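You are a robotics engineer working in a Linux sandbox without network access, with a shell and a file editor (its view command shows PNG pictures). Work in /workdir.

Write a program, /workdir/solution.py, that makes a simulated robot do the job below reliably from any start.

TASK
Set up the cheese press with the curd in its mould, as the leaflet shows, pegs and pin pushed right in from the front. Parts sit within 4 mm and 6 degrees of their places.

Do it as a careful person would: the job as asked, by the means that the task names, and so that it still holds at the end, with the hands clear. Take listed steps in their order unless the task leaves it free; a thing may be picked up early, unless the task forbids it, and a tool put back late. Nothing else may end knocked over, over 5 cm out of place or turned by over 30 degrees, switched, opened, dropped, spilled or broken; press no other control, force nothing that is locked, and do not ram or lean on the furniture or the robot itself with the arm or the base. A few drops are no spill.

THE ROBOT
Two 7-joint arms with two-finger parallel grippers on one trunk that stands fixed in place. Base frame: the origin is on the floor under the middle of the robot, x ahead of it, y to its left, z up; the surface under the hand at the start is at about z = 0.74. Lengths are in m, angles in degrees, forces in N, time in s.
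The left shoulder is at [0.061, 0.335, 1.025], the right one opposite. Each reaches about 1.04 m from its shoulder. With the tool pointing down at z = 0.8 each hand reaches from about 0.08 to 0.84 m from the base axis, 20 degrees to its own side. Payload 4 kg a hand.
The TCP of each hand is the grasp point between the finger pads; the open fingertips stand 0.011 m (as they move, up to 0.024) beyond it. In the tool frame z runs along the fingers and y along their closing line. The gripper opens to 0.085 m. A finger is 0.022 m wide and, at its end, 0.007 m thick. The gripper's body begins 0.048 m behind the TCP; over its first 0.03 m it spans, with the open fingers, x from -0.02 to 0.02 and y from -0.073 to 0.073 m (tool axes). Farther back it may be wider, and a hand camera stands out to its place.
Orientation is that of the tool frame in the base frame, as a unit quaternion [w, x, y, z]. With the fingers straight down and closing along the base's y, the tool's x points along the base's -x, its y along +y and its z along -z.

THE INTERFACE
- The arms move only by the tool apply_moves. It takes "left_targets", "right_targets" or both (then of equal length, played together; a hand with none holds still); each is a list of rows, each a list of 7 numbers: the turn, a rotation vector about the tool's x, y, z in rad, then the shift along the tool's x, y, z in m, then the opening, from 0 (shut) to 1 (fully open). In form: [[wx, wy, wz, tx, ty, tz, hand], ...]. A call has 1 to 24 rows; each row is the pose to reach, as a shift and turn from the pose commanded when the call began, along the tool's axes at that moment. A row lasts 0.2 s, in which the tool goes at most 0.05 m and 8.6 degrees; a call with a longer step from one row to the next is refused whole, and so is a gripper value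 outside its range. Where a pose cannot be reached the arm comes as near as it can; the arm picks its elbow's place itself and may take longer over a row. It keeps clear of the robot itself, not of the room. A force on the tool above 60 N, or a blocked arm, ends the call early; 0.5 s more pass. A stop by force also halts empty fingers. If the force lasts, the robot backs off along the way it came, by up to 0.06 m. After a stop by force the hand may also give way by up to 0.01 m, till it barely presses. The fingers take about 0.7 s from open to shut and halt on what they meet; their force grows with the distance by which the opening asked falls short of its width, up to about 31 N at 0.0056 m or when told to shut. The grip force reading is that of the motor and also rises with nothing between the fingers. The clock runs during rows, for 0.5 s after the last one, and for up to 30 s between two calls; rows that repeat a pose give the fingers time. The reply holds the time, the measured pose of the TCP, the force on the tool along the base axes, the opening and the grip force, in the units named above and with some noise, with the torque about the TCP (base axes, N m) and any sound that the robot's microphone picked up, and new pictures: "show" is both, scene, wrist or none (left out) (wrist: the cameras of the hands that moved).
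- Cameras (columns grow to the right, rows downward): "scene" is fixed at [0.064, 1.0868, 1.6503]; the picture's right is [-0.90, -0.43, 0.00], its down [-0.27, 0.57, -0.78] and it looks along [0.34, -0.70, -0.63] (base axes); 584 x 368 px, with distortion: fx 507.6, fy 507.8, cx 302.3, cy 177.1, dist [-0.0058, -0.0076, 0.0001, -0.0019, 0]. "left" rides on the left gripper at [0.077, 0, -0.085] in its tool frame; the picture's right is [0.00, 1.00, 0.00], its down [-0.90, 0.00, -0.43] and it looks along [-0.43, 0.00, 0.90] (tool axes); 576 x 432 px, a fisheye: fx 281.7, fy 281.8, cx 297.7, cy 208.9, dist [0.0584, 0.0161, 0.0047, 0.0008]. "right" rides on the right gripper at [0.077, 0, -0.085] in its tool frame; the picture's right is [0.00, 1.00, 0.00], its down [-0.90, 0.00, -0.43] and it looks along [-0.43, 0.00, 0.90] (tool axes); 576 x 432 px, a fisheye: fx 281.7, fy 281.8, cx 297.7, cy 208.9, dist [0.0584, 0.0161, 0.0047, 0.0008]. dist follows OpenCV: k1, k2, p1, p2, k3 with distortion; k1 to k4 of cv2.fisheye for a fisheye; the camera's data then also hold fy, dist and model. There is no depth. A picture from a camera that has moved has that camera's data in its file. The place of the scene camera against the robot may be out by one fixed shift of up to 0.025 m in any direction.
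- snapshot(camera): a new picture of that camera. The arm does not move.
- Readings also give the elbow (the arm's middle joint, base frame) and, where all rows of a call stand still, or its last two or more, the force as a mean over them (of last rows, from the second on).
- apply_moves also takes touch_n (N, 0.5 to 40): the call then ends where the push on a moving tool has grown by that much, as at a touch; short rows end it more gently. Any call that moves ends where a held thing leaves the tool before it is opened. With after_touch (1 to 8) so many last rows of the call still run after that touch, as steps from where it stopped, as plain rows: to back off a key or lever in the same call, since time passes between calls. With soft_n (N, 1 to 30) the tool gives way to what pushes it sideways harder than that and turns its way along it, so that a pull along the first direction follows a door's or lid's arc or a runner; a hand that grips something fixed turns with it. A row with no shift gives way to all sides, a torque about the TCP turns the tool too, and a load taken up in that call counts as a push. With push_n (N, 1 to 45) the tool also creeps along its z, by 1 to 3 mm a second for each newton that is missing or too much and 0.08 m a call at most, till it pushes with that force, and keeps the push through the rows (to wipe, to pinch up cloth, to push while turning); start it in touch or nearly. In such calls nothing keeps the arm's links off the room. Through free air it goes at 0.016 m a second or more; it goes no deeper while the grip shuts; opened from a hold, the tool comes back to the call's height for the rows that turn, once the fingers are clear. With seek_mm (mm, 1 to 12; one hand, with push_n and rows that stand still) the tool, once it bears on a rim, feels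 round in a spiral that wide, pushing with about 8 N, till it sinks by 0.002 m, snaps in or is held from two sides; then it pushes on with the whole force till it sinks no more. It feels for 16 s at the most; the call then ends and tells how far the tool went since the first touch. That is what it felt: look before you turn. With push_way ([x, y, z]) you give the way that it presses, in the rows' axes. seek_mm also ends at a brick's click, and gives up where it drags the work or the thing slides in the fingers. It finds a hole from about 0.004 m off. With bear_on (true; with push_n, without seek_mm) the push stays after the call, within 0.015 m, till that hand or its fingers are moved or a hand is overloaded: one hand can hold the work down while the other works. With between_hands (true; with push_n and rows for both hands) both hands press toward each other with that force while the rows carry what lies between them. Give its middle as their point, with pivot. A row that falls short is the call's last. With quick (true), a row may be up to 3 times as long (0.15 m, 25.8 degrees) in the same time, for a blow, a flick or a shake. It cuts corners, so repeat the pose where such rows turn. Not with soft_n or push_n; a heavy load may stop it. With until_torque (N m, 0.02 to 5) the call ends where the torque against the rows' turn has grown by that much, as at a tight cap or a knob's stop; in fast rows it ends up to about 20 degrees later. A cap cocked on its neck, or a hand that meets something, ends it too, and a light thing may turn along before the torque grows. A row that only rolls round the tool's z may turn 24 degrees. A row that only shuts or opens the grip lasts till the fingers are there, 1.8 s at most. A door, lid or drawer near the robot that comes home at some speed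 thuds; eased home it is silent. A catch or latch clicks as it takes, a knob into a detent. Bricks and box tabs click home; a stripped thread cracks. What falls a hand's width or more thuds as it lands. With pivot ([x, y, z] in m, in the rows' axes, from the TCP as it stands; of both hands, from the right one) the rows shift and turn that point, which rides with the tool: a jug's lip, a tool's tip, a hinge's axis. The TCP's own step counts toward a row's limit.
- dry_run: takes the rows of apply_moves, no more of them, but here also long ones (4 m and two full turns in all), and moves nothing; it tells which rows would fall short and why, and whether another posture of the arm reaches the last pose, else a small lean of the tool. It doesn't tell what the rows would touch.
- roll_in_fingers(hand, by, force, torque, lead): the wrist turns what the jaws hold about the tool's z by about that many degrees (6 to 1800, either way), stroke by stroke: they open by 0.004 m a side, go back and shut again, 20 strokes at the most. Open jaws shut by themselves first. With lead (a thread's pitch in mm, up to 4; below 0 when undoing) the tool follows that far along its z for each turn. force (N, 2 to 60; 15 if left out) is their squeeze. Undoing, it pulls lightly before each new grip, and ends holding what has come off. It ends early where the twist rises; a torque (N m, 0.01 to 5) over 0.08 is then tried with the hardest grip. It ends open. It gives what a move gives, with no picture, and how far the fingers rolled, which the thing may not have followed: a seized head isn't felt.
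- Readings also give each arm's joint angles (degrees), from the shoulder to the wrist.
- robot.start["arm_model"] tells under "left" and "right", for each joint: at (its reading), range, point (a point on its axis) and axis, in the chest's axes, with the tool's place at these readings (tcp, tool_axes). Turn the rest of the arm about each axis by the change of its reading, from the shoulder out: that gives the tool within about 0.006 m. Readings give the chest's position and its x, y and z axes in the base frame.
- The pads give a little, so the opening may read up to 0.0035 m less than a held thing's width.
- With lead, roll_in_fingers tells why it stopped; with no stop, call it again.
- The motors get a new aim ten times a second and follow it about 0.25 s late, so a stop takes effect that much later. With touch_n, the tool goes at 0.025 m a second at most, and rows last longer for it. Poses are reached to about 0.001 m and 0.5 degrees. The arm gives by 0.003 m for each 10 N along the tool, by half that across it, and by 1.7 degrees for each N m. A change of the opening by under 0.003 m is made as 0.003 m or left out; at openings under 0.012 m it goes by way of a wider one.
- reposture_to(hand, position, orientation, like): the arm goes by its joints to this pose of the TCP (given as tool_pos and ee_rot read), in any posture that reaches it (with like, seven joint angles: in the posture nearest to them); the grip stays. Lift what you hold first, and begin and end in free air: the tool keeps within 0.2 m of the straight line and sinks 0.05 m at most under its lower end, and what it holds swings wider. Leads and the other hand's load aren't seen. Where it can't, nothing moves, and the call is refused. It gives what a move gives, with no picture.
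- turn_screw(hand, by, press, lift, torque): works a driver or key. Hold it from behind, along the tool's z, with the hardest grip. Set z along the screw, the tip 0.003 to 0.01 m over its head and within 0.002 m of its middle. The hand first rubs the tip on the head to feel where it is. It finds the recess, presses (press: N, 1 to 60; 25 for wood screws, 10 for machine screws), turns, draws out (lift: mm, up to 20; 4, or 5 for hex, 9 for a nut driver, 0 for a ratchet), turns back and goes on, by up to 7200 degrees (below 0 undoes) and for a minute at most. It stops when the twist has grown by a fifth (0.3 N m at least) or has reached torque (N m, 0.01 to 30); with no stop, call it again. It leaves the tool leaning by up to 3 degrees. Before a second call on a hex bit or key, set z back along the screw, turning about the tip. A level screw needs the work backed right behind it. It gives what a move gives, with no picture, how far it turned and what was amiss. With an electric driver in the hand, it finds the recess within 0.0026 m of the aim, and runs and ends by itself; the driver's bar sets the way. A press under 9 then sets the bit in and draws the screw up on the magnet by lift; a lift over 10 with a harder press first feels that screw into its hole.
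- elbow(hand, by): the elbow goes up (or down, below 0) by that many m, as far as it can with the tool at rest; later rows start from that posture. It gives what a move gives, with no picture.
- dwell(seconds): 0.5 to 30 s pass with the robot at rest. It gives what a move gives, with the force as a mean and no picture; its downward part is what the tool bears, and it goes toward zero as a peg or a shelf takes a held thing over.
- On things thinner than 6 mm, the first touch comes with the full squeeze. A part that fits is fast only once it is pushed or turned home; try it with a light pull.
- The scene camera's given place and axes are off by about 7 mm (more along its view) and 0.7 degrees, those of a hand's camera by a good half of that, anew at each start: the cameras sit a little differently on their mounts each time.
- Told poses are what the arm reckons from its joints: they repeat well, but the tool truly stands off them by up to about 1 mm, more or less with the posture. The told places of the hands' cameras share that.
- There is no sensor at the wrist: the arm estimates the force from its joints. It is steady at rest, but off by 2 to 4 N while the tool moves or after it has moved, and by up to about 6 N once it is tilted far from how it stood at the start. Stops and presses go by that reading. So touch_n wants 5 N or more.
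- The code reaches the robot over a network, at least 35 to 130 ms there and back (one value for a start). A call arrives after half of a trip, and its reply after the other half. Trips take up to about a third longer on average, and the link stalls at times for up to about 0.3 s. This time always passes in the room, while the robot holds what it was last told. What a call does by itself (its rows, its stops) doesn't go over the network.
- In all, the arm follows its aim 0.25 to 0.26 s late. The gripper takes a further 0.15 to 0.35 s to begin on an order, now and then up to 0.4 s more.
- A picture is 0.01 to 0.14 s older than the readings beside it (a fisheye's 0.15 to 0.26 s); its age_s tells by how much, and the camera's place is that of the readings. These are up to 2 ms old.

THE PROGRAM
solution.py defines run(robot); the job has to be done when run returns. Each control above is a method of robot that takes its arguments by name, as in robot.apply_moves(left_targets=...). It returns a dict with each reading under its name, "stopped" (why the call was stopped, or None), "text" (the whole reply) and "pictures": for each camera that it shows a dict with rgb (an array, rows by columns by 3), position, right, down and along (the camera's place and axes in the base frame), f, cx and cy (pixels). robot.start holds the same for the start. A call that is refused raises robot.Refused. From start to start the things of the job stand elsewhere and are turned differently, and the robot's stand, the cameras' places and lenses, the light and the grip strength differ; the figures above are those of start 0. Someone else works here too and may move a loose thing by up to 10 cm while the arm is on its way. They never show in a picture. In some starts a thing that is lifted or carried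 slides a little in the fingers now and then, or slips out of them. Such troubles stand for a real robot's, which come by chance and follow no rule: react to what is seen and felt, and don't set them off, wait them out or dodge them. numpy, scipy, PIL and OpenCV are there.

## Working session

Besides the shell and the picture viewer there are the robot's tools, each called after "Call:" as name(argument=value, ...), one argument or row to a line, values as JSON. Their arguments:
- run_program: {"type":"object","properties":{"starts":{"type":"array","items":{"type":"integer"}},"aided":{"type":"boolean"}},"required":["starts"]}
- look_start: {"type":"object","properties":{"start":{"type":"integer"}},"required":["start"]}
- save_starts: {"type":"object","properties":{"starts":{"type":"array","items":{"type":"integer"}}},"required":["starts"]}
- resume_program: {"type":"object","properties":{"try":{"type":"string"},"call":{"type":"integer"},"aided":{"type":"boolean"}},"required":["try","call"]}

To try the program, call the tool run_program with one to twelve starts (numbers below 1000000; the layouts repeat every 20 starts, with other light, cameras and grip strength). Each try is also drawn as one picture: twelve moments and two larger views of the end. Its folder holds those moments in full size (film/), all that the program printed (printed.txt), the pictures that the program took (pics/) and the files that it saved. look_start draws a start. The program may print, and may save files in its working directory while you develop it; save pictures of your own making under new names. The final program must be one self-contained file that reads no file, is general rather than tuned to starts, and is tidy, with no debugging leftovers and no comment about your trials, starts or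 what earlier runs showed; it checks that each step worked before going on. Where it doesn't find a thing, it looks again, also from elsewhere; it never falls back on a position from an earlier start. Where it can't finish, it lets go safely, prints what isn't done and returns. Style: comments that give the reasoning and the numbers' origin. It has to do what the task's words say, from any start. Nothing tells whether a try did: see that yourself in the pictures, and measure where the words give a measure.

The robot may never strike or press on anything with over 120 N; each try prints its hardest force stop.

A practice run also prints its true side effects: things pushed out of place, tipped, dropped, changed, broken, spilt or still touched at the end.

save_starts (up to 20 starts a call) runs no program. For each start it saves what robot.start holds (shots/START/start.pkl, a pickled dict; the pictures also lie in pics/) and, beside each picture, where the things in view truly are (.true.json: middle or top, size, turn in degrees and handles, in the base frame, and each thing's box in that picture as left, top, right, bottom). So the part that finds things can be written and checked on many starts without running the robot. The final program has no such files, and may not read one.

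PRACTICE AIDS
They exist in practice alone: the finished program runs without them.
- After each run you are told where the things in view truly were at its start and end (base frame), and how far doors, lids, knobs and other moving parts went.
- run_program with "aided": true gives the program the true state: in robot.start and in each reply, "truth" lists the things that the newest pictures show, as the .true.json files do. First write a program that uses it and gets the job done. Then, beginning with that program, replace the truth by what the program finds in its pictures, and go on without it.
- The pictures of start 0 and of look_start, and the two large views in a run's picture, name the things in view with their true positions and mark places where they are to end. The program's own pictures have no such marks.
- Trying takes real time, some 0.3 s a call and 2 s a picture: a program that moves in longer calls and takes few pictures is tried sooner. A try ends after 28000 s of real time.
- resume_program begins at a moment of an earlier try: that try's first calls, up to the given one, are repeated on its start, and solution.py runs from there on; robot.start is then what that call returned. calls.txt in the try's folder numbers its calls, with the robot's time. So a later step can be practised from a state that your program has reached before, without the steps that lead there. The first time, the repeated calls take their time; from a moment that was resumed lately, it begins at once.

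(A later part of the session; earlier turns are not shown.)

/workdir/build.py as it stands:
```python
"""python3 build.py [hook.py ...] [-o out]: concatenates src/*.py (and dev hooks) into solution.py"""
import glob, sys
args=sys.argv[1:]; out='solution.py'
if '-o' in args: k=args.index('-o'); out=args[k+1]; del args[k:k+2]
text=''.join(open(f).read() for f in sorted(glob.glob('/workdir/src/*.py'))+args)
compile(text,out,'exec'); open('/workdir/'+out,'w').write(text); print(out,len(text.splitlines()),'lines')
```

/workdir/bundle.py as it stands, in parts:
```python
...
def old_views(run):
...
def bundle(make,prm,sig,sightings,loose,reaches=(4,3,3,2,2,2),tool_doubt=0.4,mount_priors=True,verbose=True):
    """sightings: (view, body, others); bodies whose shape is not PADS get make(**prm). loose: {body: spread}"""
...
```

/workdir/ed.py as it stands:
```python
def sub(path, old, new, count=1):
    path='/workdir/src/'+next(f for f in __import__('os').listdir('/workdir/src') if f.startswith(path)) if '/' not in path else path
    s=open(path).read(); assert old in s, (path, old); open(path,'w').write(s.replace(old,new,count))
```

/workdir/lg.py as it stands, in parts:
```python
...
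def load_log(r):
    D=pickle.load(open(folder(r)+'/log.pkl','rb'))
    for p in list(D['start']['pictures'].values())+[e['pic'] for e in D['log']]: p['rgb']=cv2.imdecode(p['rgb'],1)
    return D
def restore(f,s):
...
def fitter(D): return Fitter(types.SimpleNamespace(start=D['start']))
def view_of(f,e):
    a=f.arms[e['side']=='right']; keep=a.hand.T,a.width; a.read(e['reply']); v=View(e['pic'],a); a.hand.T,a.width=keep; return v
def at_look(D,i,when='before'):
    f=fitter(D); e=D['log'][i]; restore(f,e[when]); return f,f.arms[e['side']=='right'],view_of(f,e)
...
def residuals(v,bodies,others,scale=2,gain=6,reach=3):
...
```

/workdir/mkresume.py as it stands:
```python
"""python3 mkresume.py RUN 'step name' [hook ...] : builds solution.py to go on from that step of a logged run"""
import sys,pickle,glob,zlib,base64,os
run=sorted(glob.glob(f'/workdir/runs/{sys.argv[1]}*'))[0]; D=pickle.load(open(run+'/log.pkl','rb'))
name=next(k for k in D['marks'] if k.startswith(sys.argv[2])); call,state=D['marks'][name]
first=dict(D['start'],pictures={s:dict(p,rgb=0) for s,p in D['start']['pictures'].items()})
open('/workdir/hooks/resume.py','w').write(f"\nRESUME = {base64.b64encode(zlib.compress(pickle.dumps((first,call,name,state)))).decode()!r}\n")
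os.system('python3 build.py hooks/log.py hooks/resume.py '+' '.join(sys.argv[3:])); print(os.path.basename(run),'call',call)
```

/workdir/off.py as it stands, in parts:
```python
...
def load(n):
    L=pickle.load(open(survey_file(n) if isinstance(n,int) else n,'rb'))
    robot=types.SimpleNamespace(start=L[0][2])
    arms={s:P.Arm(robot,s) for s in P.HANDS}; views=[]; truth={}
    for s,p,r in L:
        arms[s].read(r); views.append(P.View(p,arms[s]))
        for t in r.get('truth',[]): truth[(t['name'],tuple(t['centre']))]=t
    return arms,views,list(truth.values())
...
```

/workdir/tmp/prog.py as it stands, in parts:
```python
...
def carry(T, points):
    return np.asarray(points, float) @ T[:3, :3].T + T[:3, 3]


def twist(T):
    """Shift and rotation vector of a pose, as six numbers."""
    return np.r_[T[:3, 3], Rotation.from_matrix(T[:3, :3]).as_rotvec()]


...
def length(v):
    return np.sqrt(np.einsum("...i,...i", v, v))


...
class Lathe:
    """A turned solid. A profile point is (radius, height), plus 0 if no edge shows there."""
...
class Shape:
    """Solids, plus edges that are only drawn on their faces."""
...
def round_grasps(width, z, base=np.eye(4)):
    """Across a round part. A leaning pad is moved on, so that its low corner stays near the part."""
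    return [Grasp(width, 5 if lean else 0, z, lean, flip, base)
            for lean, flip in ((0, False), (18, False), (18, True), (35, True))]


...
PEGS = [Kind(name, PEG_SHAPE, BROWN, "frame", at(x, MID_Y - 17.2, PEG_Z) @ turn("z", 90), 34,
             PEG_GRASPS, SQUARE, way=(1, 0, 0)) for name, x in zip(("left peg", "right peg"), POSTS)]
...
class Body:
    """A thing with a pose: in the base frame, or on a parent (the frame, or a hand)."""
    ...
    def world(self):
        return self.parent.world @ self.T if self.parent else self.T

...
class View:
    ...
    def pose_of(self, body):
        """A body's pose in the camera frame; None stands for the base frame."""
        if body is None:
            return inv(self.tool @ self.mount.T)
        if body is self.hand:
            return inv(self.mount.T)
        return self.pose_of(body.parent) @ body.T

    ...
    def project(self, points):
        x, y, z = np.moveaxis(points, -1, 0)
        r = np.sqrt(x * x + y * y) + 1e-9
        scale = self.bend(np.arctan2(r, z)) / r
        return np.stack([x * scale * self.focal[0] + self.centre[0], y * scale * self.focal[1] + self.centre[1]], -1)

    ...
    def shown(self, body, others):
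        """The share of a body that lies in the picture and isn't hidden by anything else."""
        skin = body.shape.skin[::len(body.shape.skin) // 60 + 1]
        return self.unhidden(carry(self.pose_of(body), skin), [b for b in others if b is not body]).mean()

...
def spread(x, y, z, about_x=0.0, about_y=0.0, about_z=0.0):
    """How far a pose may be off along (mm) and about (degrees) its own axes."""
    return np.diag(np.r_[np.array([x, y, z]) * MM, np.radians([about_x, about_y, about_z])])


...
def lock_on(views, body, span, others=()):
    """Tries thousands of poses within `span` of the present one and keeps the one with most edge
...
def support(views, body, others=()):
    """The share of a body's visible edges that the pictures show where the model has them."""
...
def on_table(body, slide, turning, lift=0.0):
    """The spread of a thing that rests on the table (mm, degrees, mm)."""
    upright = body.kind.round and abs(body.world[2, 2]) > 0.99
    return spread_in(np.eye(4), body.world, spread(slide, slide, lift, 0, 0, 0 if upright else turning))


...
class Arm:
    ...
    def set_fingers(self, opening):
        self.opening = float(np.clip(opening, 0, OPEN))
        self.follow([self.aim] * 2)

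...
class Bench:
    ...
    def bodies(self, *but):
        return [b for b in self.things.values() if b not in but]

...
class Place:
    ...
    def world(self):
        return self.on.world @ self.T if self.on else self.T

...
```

Call:
resume_program(
  try="023_start0",
  call=131,
)

```text
start 0: the program ran to its end; ended at 422 s after 111 calls; force stops 0; side effects: kaas curd is still touched; picture: runs/027_start0/film.png
truly, at the start (base frame, m): cheese press frame middle [0.475, 0.019, 0.858], turned -89.0 degrees; whey cup middle [0.323, 0.235, 0.755], turned 8.0 degrees; drip pan middle [0.35, 0.38, 0.748], turned -86.0 degrees; cheese mould middle [0.621, 0.49, 0.765], turned -99.0 degrees; mould liner middle [0.58, 0.265, 0.769], turned 130.0 degrees; curd round middle [0.461, 0.533, 0.757], turned -132.0 degrees; mould follower middle [0.557, -0.198, 0.757], turned -173.0 degrees; guide bar middle [0.361, -0.341, 0.748], turned 98.0 degrees; locking peg middle [0.424, -0.178, 0.747], turned -97.0 degrees; locking peg middle [0.456, -0.222, 0.747], turned -68.0 degrees; plunger middle [0.577, -0.267, 0.781], turned -113.0 degrees; press lever middle [0.32, -0.039, 0.772], turned -96.0 degrees; pivot pin middle [0.51, -0.332, 0.747], turned -120.0 degrees; large press weight middle [0.595, -0.353, 0.748], turned 118.0 degrees; small press weight middle [0.658, -0.125, 0.747], turned -50.0 degrees; curd saucer middle [0.47, 0.305, 0.744], turned -90.0 degrees
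truly, at the end (base frame, m): cheese press frame middle [0.475, 0.019, 0.858], turned -89.0 degrees; whey cup middle [0.414, 0.073, 0.775], turned 10.0 degrees; drip pan middle [0.491, 0.074, 0.802], turned -89.0 degrees; cheese mould middle [0.507, 0.075, 0.823], turned -143.0 degrees; mould liner middle [0.506, 0.075, 0.831], turned 130.0 degrees; curd round middle [0.461, 0.533, 0.757], turned -132.0 degrees; mould follower middle [0.557, -0.198, 0.757], turned -173.0 degrees; guide bar middle [0.361, -0.341, 0.748], turned 98.0 degrees; locking peg middle [0.424, -0.178, 0.747], turned -97.0 degrees; locking peg middle [0.456, -0.222, 0.747], turned -68.0 degrees; plunger middle [0.577, -0.267, 0.781], turned -113.0 degrees; press lever middle [0.32, -0.039, 0.772], turned -96.0 degrees; pivot pin middle [0.51, -0.332, 0.747], turned -120.0 degrees; large press weight middle [0.595, -0.353, 0.748], turned 118.0 degrees; small press weight middle [0.658, -0.125, 0.747], turned -50.0 degrees; curd saucer middle [0.47, 0.305, 0.744], turned -90.0 degrees
-> 49: 47.5/2.3 (1.8s) 47.5/1.6 47.5/2.1 up 47.5/1.1 47.5/1.2 47.5/1.7 z 47.5/1.9 47.5/2.3 47.5/1.5 
-> 49: 48.0/3.0 (1.4s) 47.5/2.1 47.5/2.1 up 47.5/2.1 47.5/1.9 47.5/1.7 z 47.5/1.8 47.5/1.7 47.5/2.1 
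-> 48: 46.8/2.8 (1.2s) 46.3/2.0 46.8/3.3 up 46.3/2.7 46.3/2.1 46.3/2.5 z 46.3/2.4 46.3/2.9 46.3/2.2 
-> 48: 46.8/2.7 (1.4s) 46.8/2.1 46.8/2.4 up 46.8/2.1 46.8/2.7 46.8/2.2 z 46.8/2.1 46.8/2.9 46.8/2.3 
-> 47.5: 46.1/3.7 (1.4s) 46.1/4.1 46.1/3.5 up 45.6/2.7 45.6/2.4 45.6/3.3 z 46.1/2.9 46.1/2.5 46.1/3.5 
-> 47.5: 46.3/3.8 (1.4s) 46.3/2.7 46.3/3.2 up 46.1/2.5 46.1/2.6 46.1/2.7 z 46.1/2.1 46.1/2.2 46.1/2.2 
-> 47: 45.6/4.5 (1.2s) 45.6/3.8 45.6/3.6 up 45.6/2.9 45.6/3.6 45.6/2.7 z 45.6/3.3 45.6/2.8 45.6/2.6 
-> 47: 44.9/4.8 (1.4s) 44.9/4.7 44.9/3.9 up 44.9/3.4 44.9/4.0 44.9/3.9 z 44.9/3.6 44.9/4.3 44.9/4.0 
-> 46: 46.8/2.0! (2.2s) 46.3/0.8 46.3/1.8 up 46.3/1.1 46.3/1.1 46.3/0.8 z 46.3/0.9 46.3/0.8 46.3/1.4 
-> 46: 44.4/3.3 (1.4s) 44.4/2.5 44.4/2.7 up 44.4/2.0 44.4/2.3 44.4/2.1 z 44.4/1.6 44.4/2.1 44.4/2.0
```

```bash
cd /workdir; cat > solution.py <<'EOF'
import numpy as np, cv2
class Lost(Exception): pass
def run(robot):
    def say(r):
        print(f"{r['left_grip_width']*1e3:.1f}/{r['left_grasp_force']:.1f}{'!' if r['stopped'] else ''}", end=' ')
        if r['stopped']: print(r['time_s'],r['stopped']); raise Lost
    mv=lambda rows,**k: robot.apply_moves(left_targets=rows,**k)
    mv([[0,0,0,0,0,0.007,66/85],[0,0,0,0,0,0.016,66/85]])
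    try:
      for w in (49,48.5,48,49,48.5,48):
        o=w/85
        mv([[0,0,0,0,0,0,58/85]]*2); print('->',w,end=': ')
        say(mv([[0,0,0,0,0,0,o]]*2))
        say(mv([[0,0,0,0,0,-z,o] for z in (0.005,0.01,0.015,0.02)]))
        for k in range(2):
            say(mv([[0,0,0,x,0,0,o] for x in (0.03,0.06,0.06,0.03,0,0)*3]))
            say(mv([[0,0,0,0,x,0,o] for x in (0.02,0.04,0.04,0.02,0,0)*3]))
            say(mv([[0,0,0,0,0,-x,o] for x in (0.03,0.06,0.06,0.03,0,0)*3]))
            say(mv([[0,0,x,0,0,0,o] for x in (0.13,0.26,0.26,0.13,0,0)*3]))
        mv([[0,0,0,0,0,z,o] for z in (0.005,0.01,0.015,0.02)])
        print()
    except Lost:
        for k in range(3): say(mv([[0,0,0,0,0,0,o]]*2))
EOF
```

```text
(no output)
```

Call:
resume_program(
  try="023_start0",
  call=131,
)

```text
start 0: the program ran to its end; ended at 263 s after 10 calls; force stops 0; side effects: kaas curd is still touched; picture: runs/028_start0/film.png
truly, at the start (base frame, m): cheese press frame middle [0.475, 0.019, 0.858], turned -89.0 degrees; whey cup middle [0.323, 0.235, 0.755], turned 8.0 degrees; drip pan middle [0.35, 0.38, 0.748], turned -86.0 degrees; cheese mould middle [0.621, 0.49, 0.765], turned -99.0 degrees; mould liner middle [0.58, 0.265, 0.769], turned 130.0 degrees; curd round middle [0.461, 0.533, 0.757], turned -132.0 degrees; mould follower middle [0.557, -0.198, 0.757], turned -173.0 degrees; guide bar middle [0.361, -0.341, 0.748], turned 98.0 degrees; locking peg middle [0.424, -0.178, 0.747], turned -97.0 degrees; locking peg middle [0.456, -0.222, 0.747], turned -68.0 degrees; plunger middle [0.577, -0.267, 0.781], turned -113.0 degrees; press lever middle [0.32, -0.039, 0.772], turned -96.0 degrees; pivot pin middle [0.51, -0.332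, 0.747], turned -120.0 degrees; large press weight middle [0.595, -0.353, 0.748], turned 118.0 degrees; small press weight middle [0.658, -0.125, 0.747], turned -50.0 degrees; curd saucer middle [0.47, 0.305, 0.744], turned -90.0 degrees
truly, at the end (base frame, m): cheese press frame middle [0.475, 0.019, 0.858], turned -89.0 degrees; whey cup middle [0.414, 0.073, 0.775], turned 10.0 degrees; drip pan middle [0.491, 0.074, 0.802], turned -89.0 degrees; cheese mould middle [0.507, 0.075, 0.823], turned -143.0 degrees; mould liner middle [0.506, 0.075, 0.831], turned 130.0 degrees; curd round middle [0.469, 0.527, 0.757], turned -130.0 degrees; mould follower middle [0.557, -0.198, 0.757], turned -173.0 degrees; guide bar middle [0.361, -0.341, 0.748], turned 98.0 degrees; locking peg middle [0.424, -0.178, 0.747], turned -97.0 degrees; locking peg middle [0.456, -0.222, 0.747], turned -68.0 degrees; plunger middle [0.577, -0.267, 0.781], turned -113.0 degrees; press lever middle [0.32, -0.039, 0.772], turned -96.0 degrees; pivot pin middle [0.51, -0.332, 0.747], turned -120.0 degrees; large press weight middle [0.595, -0.353, 0.748], turned 118.0 degrees; small press weight middle [0.658, -0.125, 0.747], turned -50.0 degrees; curd saucer middle [0.47, 0.305, 0.744], turned -90.0 degrees
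-> 49: 48.0/2.2 47.5/1.1 47.5/1.9 47.5/1.5 49.9/0.1! 260.4 stopped in row 12 (left hand): the held thing left the tool; the commanded pose is now the measured one
49.9/0.0 49.9/0.3 49.9/0.1
```

```bash
cd /workdir; export OMP_NUM_THREADS=1 OPENBLAS_NUM_THREADS=1
python3 - <<'EOF'
from ed import sub
sub('b','''at(z=3.3), 62, round_grasps(53, 22.5), ROUND, drop=36.5)''','''at(z=4), 64, round_grasps(53, 9), ROUND, drop=48)''')
sub('h','''            for opening in (44.8, 44.2, 43.6):
                arm.set_fingers(opening)
                if arm.width < 46.2:
                    break
                arm.set_fingers(56)
''','''            arm.set_fingers(57)
            arm.set_fingers(48.5)
''')
EOF
python3 mkresume.py 020 curd
```

```text
solution.py 1529 lines
020_start0 call 123
```

Call:
resume_program(
  try="020_start0",
  call=123,
)

```text
start 0: the program ran to its end; ended at 398 s after 93 calls; force stops 0; side effects: kaas peg1 is still touched; picture: runs/029_start0/film.png
truly, at the start (base frame, m): cheese press frame middle [0.475, 0.019, 0.858], turned -89.0 degrees; whey cup middle [0.323, 0.235, 0.755], turned 8.0 degrees; drip pan middle [0.35, 0.38, 0.748], turned -86.0 degrees; cheese mould middle [0.621, 0.49, 0.765], turned -99.0 degrees; mould liner middle [0.58, 0.265, 0.769], turned 130.0 degrees; curd round middle [0.461, 0.533, 0.757], turned -132.0 degrees; mould follower middle [0.557, -0.198, 0.757], turned -173.0 degrees; guide bar middle [0.361, -0.341, 0.748], turned 98.0 degrees; locking peg middle [0.424, -0.178, 0.747], turned -97.0 degrees; locking peg middle [0.456, -0.222, 0.747], turned -68.0 degrees; plunger middle [0.577, -0.267, 0.781], turned -113.0 degrees; press lever middle [0.32, -0.039, 0.772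], turned -96.0 degrees; pivot pin middle [0.51, -0.332, 0.747], turned -120.0 degrees; large press weight middle [0.595, -0.353, 0.748], turned 118.0 degrees; small press weight middle [0.658, -0.125, 0.747], turned -50.0 degrees; curd saucer middle [0.47, 0.305, 0.744], turned -90.0 degrees
truly, at the end (base frame, m): cheese press frame middle [0.475, 0.019, 0.858], turned -89.0 degrees; whey cup middle [0.414, 0.073, 0.775], turned 10.0 degrees; drip pan middle [0.491, 0.074, 0.802], turned -89.0 degrees; cheese mould middle [0.507, 0.075, 0.823], turned -143.0 degrees; mould liner middle [0.506, 0.074, 0.831], turned 130.0 degrees; mould follower middle [0.507, 0.075, 0.857], turned -174.0 degrees; guide bar middle [0.505, 0.073, 0.908], turned 91.0 degrees; locking peg middle [0.424, -0.178, 0.747], turned -97.0 degrees; locking peg middle [0.47, 0.148, 0.922], turned -89.0 degrees; plunger middle [0.577, -0.267, 0.781], turned -113.0 degrees; press lever middle [0.32, -0.039, 0.772], turned -96.0 degrees; pivot pin middle [0.51, -0.332, 0.747], turned -120.0 degrees; large press weight middle [0.595, -0.353, 0.748], turned 118.0 degrees; small press weight middle [0.658, -0.125, 0.747], turned -50.0 degrees; curd saucer middle [0.47, 0.305, 0.744], turned -90.0 degrees
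[curd call 123 1s]
curd: left 0 1.3
  held [-0.1  0.1 -0.2  0.1 -0.1 -0. ] 0.51
  held [ 0.2  0.1 -0.1  0.1 -0.1 -0. ] 0.55
  curd: short -0.6 None [-1.5  1.7  0. ]
  held [ 0.1  0.1 -0.   0.  -0.1 -0. ] 0.55
  off its seat by [-0.8 -0.5 -0.7  0.  -0.2  0. ] 0.63
[follower call 145 43s]
follower: right 0 1.5
  held [-0.3  0.  -0.1 -0.   0.1 -0. ] 0.61
  held [ 0.8 -0.1  0.1 -0.  -0.1  0. ] 0.42
  follower: short 0.7 None [-1.3  1.   1.4]
  held [-1.  -0.   3.2  0.   1.  -0. ] 0.67
  off its seat by [ 0.5 -0.7  1.   0.1  0.1 -0. ] 0.77
[guide bar call 169 103s]
guide bar: right 2 1.0
  held [ 0.2  0.1 -0.  -0.  -0.1 -0. ] 0.73
  held [-0.1 -0.   0.  -0.  -0.  -0. ] 0.69
  held [ 0. -0.  0. -0. -0. -0.] 0.73
  guide bar: short 0.0 None [ 0.3  0.1 -0.9]
  held [ 0.  -0.   0.1 -0.   0.  -0.1] 0.67
  off its seat by [-0.7  0.8  0.1  0.1 -0.  -0. ] 0.78
[left peg call 193 171s]
left peg: left 2 2.6
  held [-3.3  0.   2.1  0.   2.  -0. ] 0.61
  held [ 0.1 -0.   0.   0.  -0.  -0. ] 0.49
  held [ 0. -0.  0.  0. -0.  0.] 0.48
  left peg: short 23.8 touch [-2.2  0.9 -0.6]
  held [-0. -0. -0.  0. -0. -0.] 0.42
insert:1320 < fit_part:1399 < _fit:1500 < run:1407 < run:1516
<run_path>.Trouble: the left peg stuck 24 mm short of its place
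[end call 216 217s]
```

```bash
cd /workdir; export OMP_NUM_THREADS=1 OPENBLAS_NUM_THREADS=1; python3 lg.py 029; awk '$1>=193' runs/029_start0/trace.txt | cut -c1-200; python3 lg.py 029 20 21 22 23 24 25 -s 1.4 -c 90,60,510,400
```

```text
curd: 0l@127:take 1l@130:take 2l@135:take 3l@139:line_up 4l@142:insert 5l@145:let_go 
follower: 6r@152:take 7r@155:take 8r@159:take 9r@163:line_up 10r@166:insert 11r@169:let_go 
guide bar: 12r@173:take 13r@176:take 14r@180:take 15r@184:line_up 16r@186:line_up 17r@190:insert 18r@193:let_go 
left peg: 19l@200:take 20l@203:take 21l@207:take 22l@211:line_up 23l@213:line_up 24l@216:insert 
193 t=356 r _afollow<look<_look<look 3 [0. 0. 0.] {'show': 'wrist'} pos [ 505.7   66.7 1009.5] F [-0.9, 0.7, -2.5] w 43.7 g 0.1  
195 t=361 r _afollow<travel<park<take 20 [ 523.   155.5 -282.7]  pos [ 362.1 -521.  1120. ] F [-0.5, 1.6, -2.5] w 43.7 g 0.1  
196 t=363 l _afollow<set_fingers<take<fit_part 2 [0. 0. 0.]  pos [ 358.6  519.3 1120.3] F [-0.6, 1.7, 0.4] w 29.5 g 0.0  
198 t=368 l _afollow<travel<take<fit_part 22 [ 49.9 580.9 236. ]  pos [411.  -60.1 883.9] F [-0.9, 2.1, -0.3] w 29.5 g 0.1  
199 t=371 l _afollow<travel<take<fit_part 8 [160.  -89.5  44.8]  pos [ 425.6 -236.   813.3] F [-1.1, 2.6, 0.2] w 29.5 g 0.0  
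200 t=373 l _afollow<look<_look<look 3 [0. 0. 0.] {'show': 'wrist'} pos [ 425.8 -236.   813.5] F [-1.2, 2.6, 0.3] w 29.5 g 0.1  
201 t=374 l _afollow<move<take<fit_part 1 [0.5 1.3 0.1]  pos [ 424.9 -234.7  813.1] F [-1.8, 2.2, 0.8] w 29.5 g 0.0  
202 t=376 l _afollow<move<take<fit_part 12 [22.5  0.  39. ] {'touch_n': 7.0} pos [ 425.2 -234.3  768.3] F [-1.0, 1.6, -0.8] w 29.5 g 0.1  
203 t=378 l _afollow<look<_look<look 3 [0. 0. 0.] {'show': 'wrist'} pos [ 425.2 -234.6  768.8] F [-1.0, 1.5, -0.9] w 29.5 g 0.0  
204 t=378 l _afollow<move<take<fit_part 1 [ 0.4 -0.3  0.5]  pos [ 425.2 -234.8  767.8] F [-0.6, 1.8, -0.4] w 29.5 g 0.0  
205 t=380 l _afollow<set_fingers<grip<take 2 [0. 0. 0.]  pos [ 425.3 -234.7  767.8] F [-0.6, 1.7, -0.4] w 13.9 g 22.6  
206 t=382 l _afollow<move<take<fit_part 6 [-22.5   0.  -39. ]  pos [ 425.3 -235.3  812.8] F [-1.2, 2.3, -1.6] w 13.9 g 22.6  
207 t=383 l _afollow<look<_look<look 3 [0. 0. 0.] {'show': 'wrist'} pos [ 425.3 -235.2  812.4] F [-1.2, 2.3, -1.6] w 13.9 g 23.4  
209 t=388 l _afollow<travel<bring<fit_part 22 [-223.2  352.5  -88.9]  pos [ 424.1  147.7 1002. ] F [-1.4, 1.5, -1.0] w 13.9 g 23.3  
210 t=390 l _afollow<travel<bring<fit_part 3 [31.8  0.  50.9]  pos [423.7 147.6 941.1] F [-0.9, 1.5, 0.3] w 13.9 g 23.2  
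211 t=391 l _afollow<look<_look<look 3 [0. 0. 0.] {'show': 'wrist'} pos [424.4 147.3 941.5] F [-1.0, 1.3, -0.3] w 13.9 g 23.2  
212 t=392 l _afollow<move<line_up<bring 1 [-0.6  0.   1.2]  pos [425.6 147.9 941.4] F [-1.4, 1.4, -0.2] w 13.9 g 23.2  
213 t=393 l _afollow<look<_look<look 3 [0. 0. 0.] {'show': 'wrist'} pos [425.5 147.8 941.3] F [-1.4, 1.4, -0.1] w 13.9 g 22.9  
214 t=394 l _afollow<move<line_up<bring 1 [ 0.1 -0.4  0.6]  pos [425.9 146.9 940.4] F [-1.4, 1.6, 0.0] w 13.9 g 23.2  
215 t=396 l _afollow<move<insert<fit_part 18 [-30.1  -0.   18.8] {'touch_n': 7.0} pos [436.  147.2 941.3] F [-2.2, 0.9, -0.6] w 13.9 g 23.4 stopped in row 8 (left hand): the force on the tool changed 
216 t=398 l _afollow<look<_look<look 3 [0. 0. 0.] {'show': 'wrist'} pos [436.  147.2 941. ] F [-1.7, 1.0, -0.9] w 13.9 g 23.1  Traceback (most recent call last):
  File "/workdir/lg.py", line 40, in <module>
    f,a,v=at_look(D,i,when); bs=f.bodies()
          ~~~~~~~^^^^^^^^^^
  File "/workdir/lg.py", line 23, in at_look
    f=fitter(D); e=D['log'][i]; restore(f,e[when]); return f,f.arms[e['side']=='right'],view_of(f,e)
                   ~~~~~~~~^^^
IndexError: list index out of range
```

View /workdir/tmp/a.png

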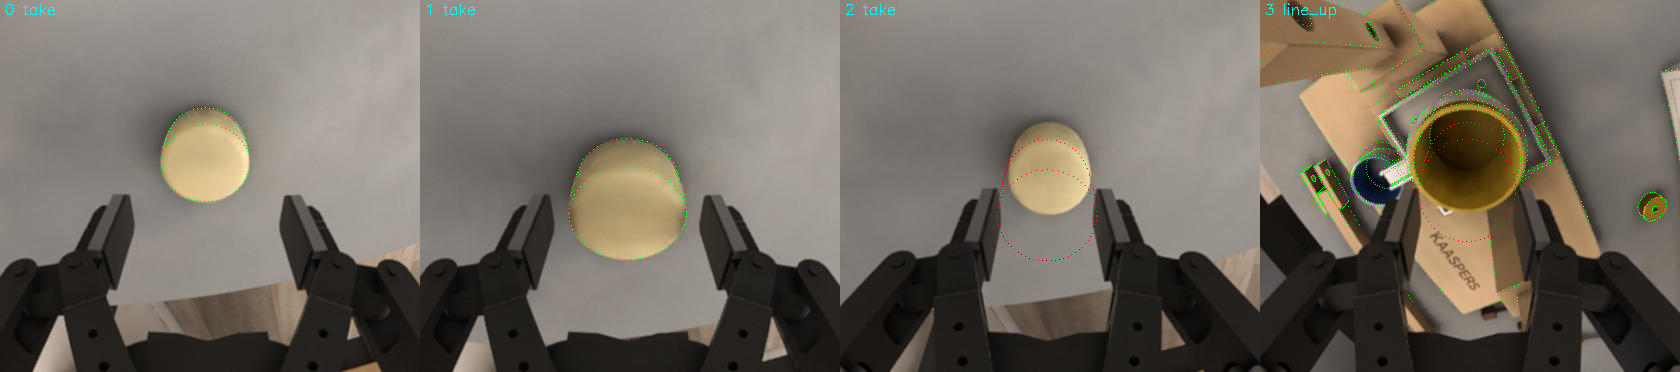

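```bash
cd /workdir; export OMP_NUM_THREADS=1 OPENBLAS_NUM_THREADS=1; python3 lg.py 029 19 20 21 22 23 24 -s 2.4 -c 175,90,425,330
```

```text
(no output)
```

View /workdir/tmp/a.png

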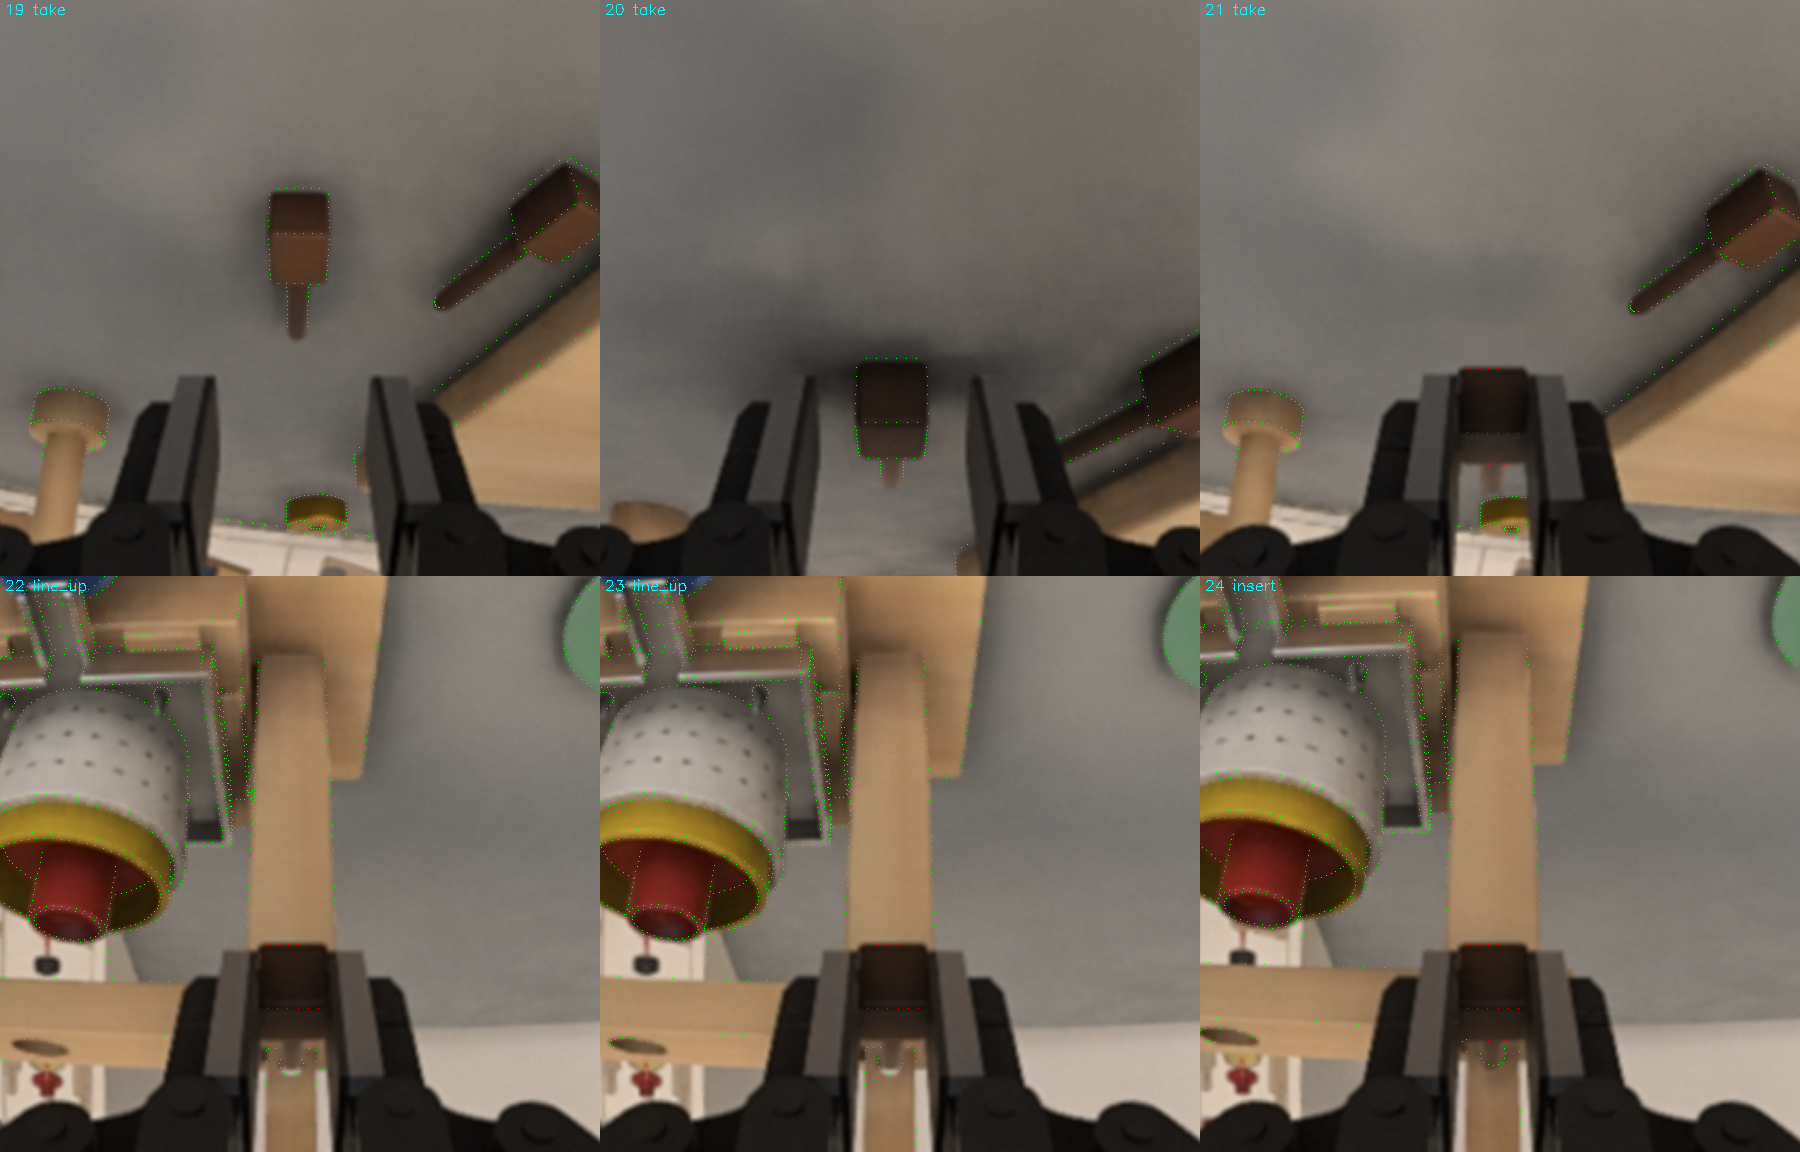

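```bash
cd /workdir; export OMP_NUM_THREADS=1 OPENBLAS_NUM_THREADS=1; cat bundle.py; cat tmp/b1.py | head -60; cat > tmp/p1.py <<'EOF'
from lg import *
D=load_log('029'); ims=[]
for i,when in ((19,'after'),(20,'after'),(21,'before'),(21,'after')):
    f,a,v=at_look(D,i,when); b=f.things[PEGS[0]]
    im=residuals(v,[b],f.bodies(),8,3)
    c=v.project(carry(v.pose_of(b),b.shape.middle))*8
    ims.append(im[int(c[1])-330:int(c[1])+270,int(c[0])-220:int(c[0])+220]); print(i,when,support([v],b,f.bodies(b)), b.world[:3,3]*1e3)
cv2.imwrite('tmp/a.png',np.hstack(ims))
EOF
PYTHONPATH=$PYTHONPATH:/workdir python3 tmp/p1.py
```

```text
"""Fits a shape's dimensions, together with poses and camera mounts, to many views."""
from lg import *
def old_views(run):
    S=pickle.load(open(f'runs/{run}/shots.pkl','rb')); arms={s:types.SimpleNamespace(hand=Body(),mount=Body(T=MOUNT),width=85) for s in HANDS}; out=[]
    for i,q in enumerate(S):
        a=arms[q.get('hand') or ('left' if i<27 else 'right')]; a.hand.T=shift(*q['tool'][0]) if 'tool' in q else shift(*q['read'][q['hand']+'_tool_pos'])
        out.append(View(q,a))
    for a in arms.values():
        own=[v for v in out if v.hand is a.hand][:6]; pads=Body(PADS,parent=a.hand)
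        lock_on(own,pads,spread_in(MOUNT,np.eye(4),spread(13,13,20))); a.mount.T,pads.T=inv(pads.T)@MOUNT,np.eye(4)
        fit([(v,pads) for v in own],{a.mount:spread(4,4,6,.5,.5,.5)},priors={a.mount:MOUNT})
    return out
def bundle(make,prm,sig,sightings,loose,reaches=(4,3,3,2,2,2),tool_doubt=0.4,mount_priors=True,verbose=True):
    """sightings: (view, body, others); bodies whose shape is not PADS get make(**prm). loose: {body: spread}"""
    names=[k for k in prm if sig.get(k,sig['*'])>0]; p0=dict(prm); prm=dict(prm)
    views=list({id(v):v for v,_,_ in sightings}.values()); tools={id(v):v.tool.copy() for v in views}
    bodies=list(loose); isM=lambda b: any(b is v.mount for v in views)
    pri={b:(MOUNT if isM(b) else b.T) for b in bodies}
    n=len(names); x=np.zeros(n+6*len(bodies)+3*len(views))
    for k,b in enumerate(bodies): x[n+6*k:n+6*k+6]=np.linalg.lstsq(loose[b],twist(inv(pri[b])@b.T),rcond=1e-6)[0]
    for reach in reaches:
        shape=make(**prm); dshapes=[make(**{**prm,k:prm[k]+1e-4}) for k in names]
        for v,b,o in sightings:
            if b.shape is not PADS: b.shape=shape
        H,g=np.eye(len(x)),-x.copy(); res=[]
        for v,b,others in sightings:
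            T=v.pose_of(b); eye=inv(T)[:3,3]; P0,tan=b.shape.outline(eye); pts=carry(T,P0); tan=tan@T[:3,:3].T
            keep=length(np.cross(unit(pts),tan))>0.3
            keep[keep]=v.unhidden(pts[keep],[b]+[o for o in others if o is not b],fingers=b.shape is not PADS)
            if keep.sum()<3: continue
            pts,tan=pts[keep],tan[keep]; pix=v.project(pts); al=unit(v.project(pts+1e-4*tan)-pix); nr=np.c_[-al[:,1],al[:,0]]
            off,con=v.search(pix,nr,reach)
            pull=np.stack([((v.project(pts+1e-5*e)-pix)*nr).sum(1)/1e-5 for e in np.eye(3)],1)
            J=np.zeros((len(pts),len(x)))
            if b.shape is not PADS:
                for k,(nm,ds) in enumerate(zip(names,dshapes)):
                    P1=ds.outline(eye)[0]
                    if len(P1)==len(P0): J[:,k]=(((P1-P0)[keep]@T[:3,:3].T)*pull).sum(1)/1e-4*sig.get(nm,sig['*'])
            for k,bb in enumerate(bodies):
                if bb is v.mount: J[:,n+6*k:n+6*k+6]=-np.c_[pull,np.cross(pts,pull)]@loose[bb]
                elif bb in b.chain():
                    Tb=v.pose_of(bb); loc=pull@Tb[:3,:3]; J[:,n+6*k:n+6*k+6]=np.c_[loc,np.cross(carry(inv(Tb),pts),loc)]@loose[bb]
            if v.hand not in b.chain():
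                k=n+6*len(bodies)+3*[id(u) for u in views].index(id(v)); J[:,k:k+3]=-(pull@v.pose_of(None)[:3,:3])*tool_doubt*MM
            w=np.clip(con/7,0,1)**2/(1+(off/(0.35*reach))**2)**2/(1.0+(0.15*MM*length(pull))**2)
            H+=J.T@(J*w[:,None]); g+=J.T@(w*off); res.append((np.sum(w*off**2),w.sum()))
        x=x+np.linalg.solve(H,g)
        for k,nm in enumerate(names): prm[nm]=p0[nm]+x[k]*sig.get(nm,sig['*'])
        for k,b in enumerate(bodies): b.T=pri[b]@untwist(loose[b]@x[n+6*k:n+6*k+6])
        for k,v in enumerate(views): v.tool=moved(tools[id(v)],x[n+6*len(bodies)+3*k:][:3]*tool_doubt*MM)
    sd=np.sqrt(np.diag(np.linalg.inv(H)))
    if verbose: print(' '.join(f"{k}={prm[k]:.2f}({sd[i]*sig.get(k,sig['*']):.2f})" for i,k in enumerate(names)),'rms',np.sqrt(np.sum(res,0)[0]/np.sum(res,0)[1]).round(3),
                      'tool off',np.abs(x[n+6*len(bodies):]).mean().round(2)*tool_doubt)
    return prm
def frame(bx,by,bz,bb,mx,my,px,py,pz,pb,ro,ri,rz,ry,du,qx,qy,sz,qb,tx,ty,tb,t1,t2,ch,tw,ci,co,cz,cl,c0,c1,di,do,cb,hr,hz,hz2):
    S=[Box((-bx,bx),(-by,by),(0,bz),True,bb),Box((mx-px,mx+px),(my-py,my+py),(bz,pz),False,pb),Lathe([(ro,bz,0),(ro,rz),(ri,rz),(ri,bz,0)],(mx,ry,0))]; M=[]
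    for s,top,holes in ((-1,t1,(hz,hz2)),(1,t2,(hz,))):
        x=mx+s*du
        S+=[Box((x-qx,x+qx),(my-qy,my+qy),(bz,sz),False,qb),Box((x-tx,x+tx),(my-ty,my+ty),(sz,top-ch),False,tb),Box((x-tw,x+tw),(my-tw,my+tw),(top-0.5,top),False),
            Box((mx+s*ci,mx+s*co),(my-cl,my+cl),(pz,cz),False,cb)]
        for t in (-1,1):
            S.append(Box((mx+s*c0,mx+s*c1),(my+t*di,my+t*do),(pz,cz),False,cb)); M+=[round_hole(hr,(x,my+t*ty,z),'y') for z in holes]
    return Shape(S,M)
FR=dict(bx=165,by=97.5,bz=19.5,bb=2,mx=-55,my=32.6,px=58,py=58,pz=53.5,pb=1.5,ro=28.8,ri=23.4,rz=24.7,ry=-59,du=75,qx=13,qy=16.6,sz=159.5,qb=1.5,tx=7,ty=7,tb=0.3,t1=236,t2=208.5,ch=4,tw=4.1,
        ci=50.5,co=57,cz=58,cl=30,c0=20.7,c1=44.3,di=50.5,do=57,cb=0.5,hr=3.42,hz=179.7,hz2=222)
from bundle import *
S=[]; loose={}
def session(views,T,others=(),pads=3):
    fr=Body(frame(**FR),T,None,FRAME); loose[fr]=spread(3,3,0.3,0.02,0.02,1)
    for m in {id(v.mount):v for v in views}.values():
        loose[m.mount]=spread(4,4,6,.5,.5,.5)
        for v in [v for v in views if v.mount is m.mount][:pads]: S.append((v,Body(PADS,parent=v.hand),[]))
    lock_on(views[:4],fr,spread(3,3,0,0,0,1))
    S.extend((v,fr,others) for v in views); return fr
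V5=old_views('005_start1'); V7=old_views('007_start0')
T5=pickle.load(open('tmp/frame2.pkl','rb'))[1]; T7=pickle.load(open('tmp/cal7.pkl','rb'))[0]
f5=session(V5[:16],T5); f7=session(V7[:14],T7)
for n in (2,7,10):
    arms,views,truth=load(n); mounts,bs=pickle.load(open(f'tmp/world{n}.pkl','rb'))
    for s in arms: arms[s].mount.T=mounts[s]
    session(views[2:],dict(bs)['frame'])
D=load_log('011'); f=fitter(D); restore(f,D['log'][12]['after'])
fr=session([view_of(f,e) for e in D['log'][:8]],f.things[FRAME].T)
for i in (8,12,14,20):
    g,_,_=at_look(D,i,'after'); v=view_of(f,D['log'][i]); oth=[b for b in g.bodies() if b.kind is not FRAME]
    for b in oth: b.attach(None)
    S.append((v,fr,oth))
p=bundle(frame,FR,{'*':1.0,'bx':0.3,'by':0.3,'t1':0.3},S,loose)
pickle.dump(p,open('tmp/framep.pkl','wb'))
for b in loose:
    if b.kind: print(b.T[:3,3],heading(b.T[:3,0]))
19 after 0.6820096482762903 [ 447.3129 -225.6881  746.6646]
20 after 0.5509114261947451 [ 447.531  -225.5708  746.7065]
21 before 0.3258113318428067 [ 447.396  -225.8624  791.2568]
21 after 0.6105290504863583 [ 450.3173 -224.628   790.2702]
```

View /workdir/tmp/a.png

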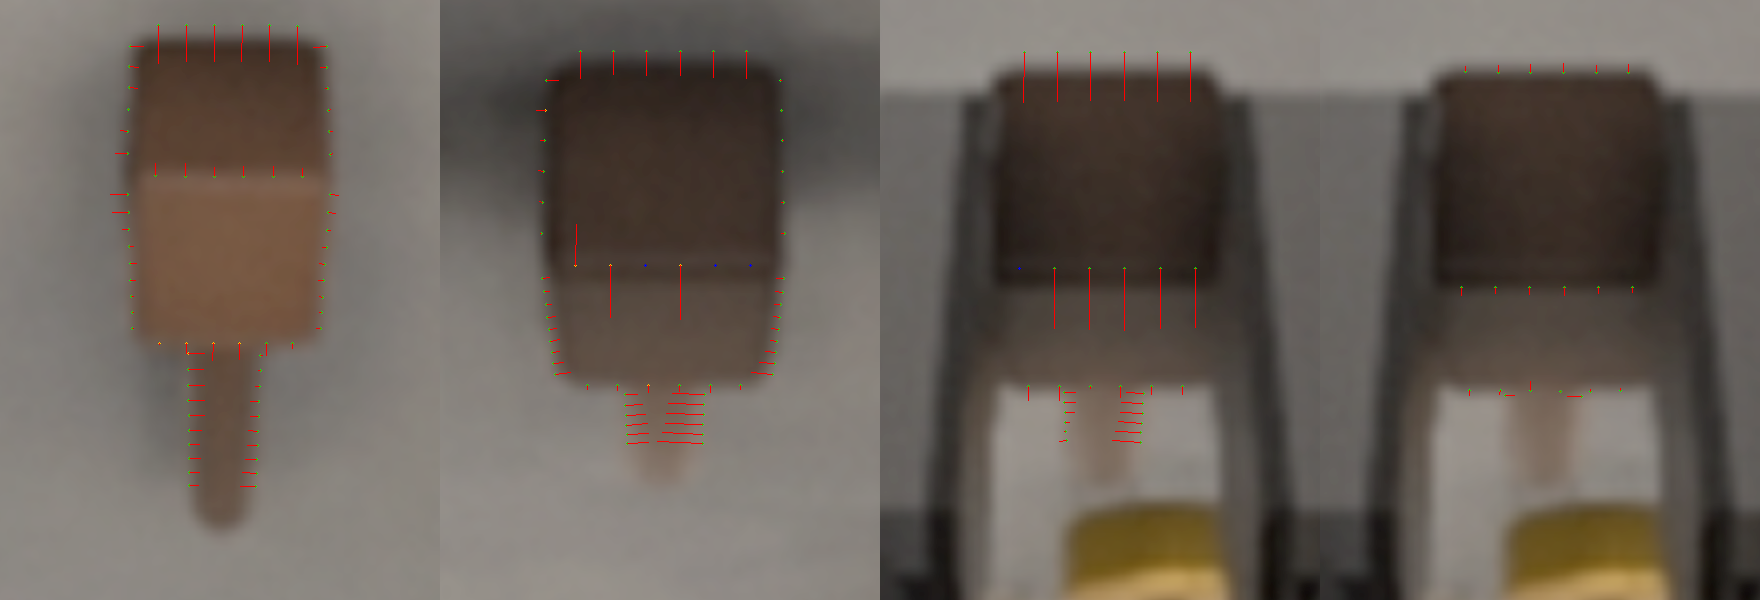

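```bash
cd /workdir; export OMP_NUM_THREADS=1 OPENBLAS_NUM_THREADS=1; cat > tmp/b2.py <<'EOF'
from bundle import *
def peg(head,half,bev,r,L,cone,tip):
    return Shape([Box((-head,0),(-half,half),(-half,half),True,bev),Lathe([(r,0,0),(r,L-cone,0),(tip,L),(0,L)],axis='x')])
D=load_log('029'); f=fitter(D); restore(f,D['log'][20]['after'])
D0=load_log('020')
V=[view_of(f,e) for e in D0['log'][:8]+[D['log'][i] for i in (6,7,8,12,13,14,19,20)]]
V5=old_views('005_start1'); V7=old_views('007_start0')
def gather(kinds,make,prm,sig,extra=()):
    S=[];loose={}
    for kind in kinds:
        b=f.things[kind]; oth=[o for o in f.bodies(b) if o.parent is None and o.kind not in (BAR,FOLLOWER)]
        loose[b]=on_table(b,2,3,0.3)
        S+=[(v,b,oth) for v in V if v.shown(b,oth)>0.5]
        b7=Body(b.shape,b.T.copy(),None,kind); vs=[v for v in V7 if v.shown(b7,oth)>0.5]
        if vs:
            lock_on(vs[:6],b7,on_table(b7,3,3)); loose[b7]=on_table(b7,2,3,0.3); S+=[(v,b7,oth) for v in vs]
    for k,b,v in extra: pass
    print(len(S),sorted(int(length(v.pose_of(b)[:3,3])*1e3) for v,b,_ in S))
    return S,loose
S,loose=gather(PEGS,peg,None,None)
h=Body(PEG_SHAPE,D['log'][21]['before']['things']['left peg'][0],f.arms[0].hand,PEGS[0]); loose[h]=spread(1,.3,.5,.3,.5,.3)
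S+=[(view_of(f,D['log'][i]),h,[]) for i in (21,22)]
p=bundle(peg,dict(head=19.4,half=6.9,bev=1.2,r=2.8,L=36.4,cone=3,tip=1.1),{'*':0.7},S,loose)
for b in loose: print(b.T[:3,3]*1e3)
print(twist(inv(D['log'][21]['before']['things']['left peg'][0])@h.T)*1e3)
S,loose=gather([PIN],peg,None,None)
p=bundle(peg,dict(head=20.1,half=6.7,bev=1,r=2.35,L=38.5,cone=3,tip=1.1),{'*':0.7},S,loose)
for b in loose: print(b.T[:3,3]*1e3)
EOF
PYTHONPATH=$PYTHONPATH:/workdir python3 tmp/b2.py; python3 - <<'EOF'
import json,glob
for t in json.load(open(sorted(glob.glob('/workdir/shots/0/**/*scene*.true.json',recursive=True))[0])): print({k:v for k,v in t.items() if k in('name','size','middle')} if isinstance(t,dict) else t)
EOF
```

```text
61 [125, 126, 137, 138, 146, 147, 169, 170, 175, 194, 227, 234, 262, 264, 265, 276, 362, 363, 373, 374, 403, 411, 420, 424, 431, 431, 432, 434, 439, 440, 445, 446, 453, 454, 457, 459, 462, 467, 475, 475, 478, 481, 489, 495, 502, 524, 537, 538, 573, 609, 632, 632, 632, 632, 632, 667, 667, 667, 667, 667, 712]
head=19.64(0.12) half=6.92(0.05) bev=1.44(0.20) r=2.93(0.03) L=35.76(0.11) cone=2.81(0.41) tip=1.36(0.13) rms 0.249 tool off 0.2
[ 447.6393 -225.7046  746.612 ]
[ 448.1146 -225.7877  746.4432]
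[ 415.0486 -177.253   746.649 ]
[ 415.3553 -177.4981  746.3018]
[-11.0656  -0.0439  30.4643]
[ 0.7899 -0.0439  0.251  -0.2291  2.7617 -0.127 ]
35 [125, 156, 174, 186, 194, 198, 209, 210, 211, 218, 229, 229, 247, 283, 420, 420, 421, 441, 446, 457, 525, 525, 528, 546, 547, 547, 573, 597, 658, 676, 749, 749, 749, 749, 749]
head=20.22(0.16) half=6.61(0.08) bev=0.66(0.30) r=1.88(0.06) L=37.96(0.16) cone=3.08(0.61) tip=0.34(0.19) rms 0.33 tool off 0.10400000000000001
[ 501.4018 -327.5876  746.7143]
[ 501.7935 -327.5351  746.6351]
time_s
things
```

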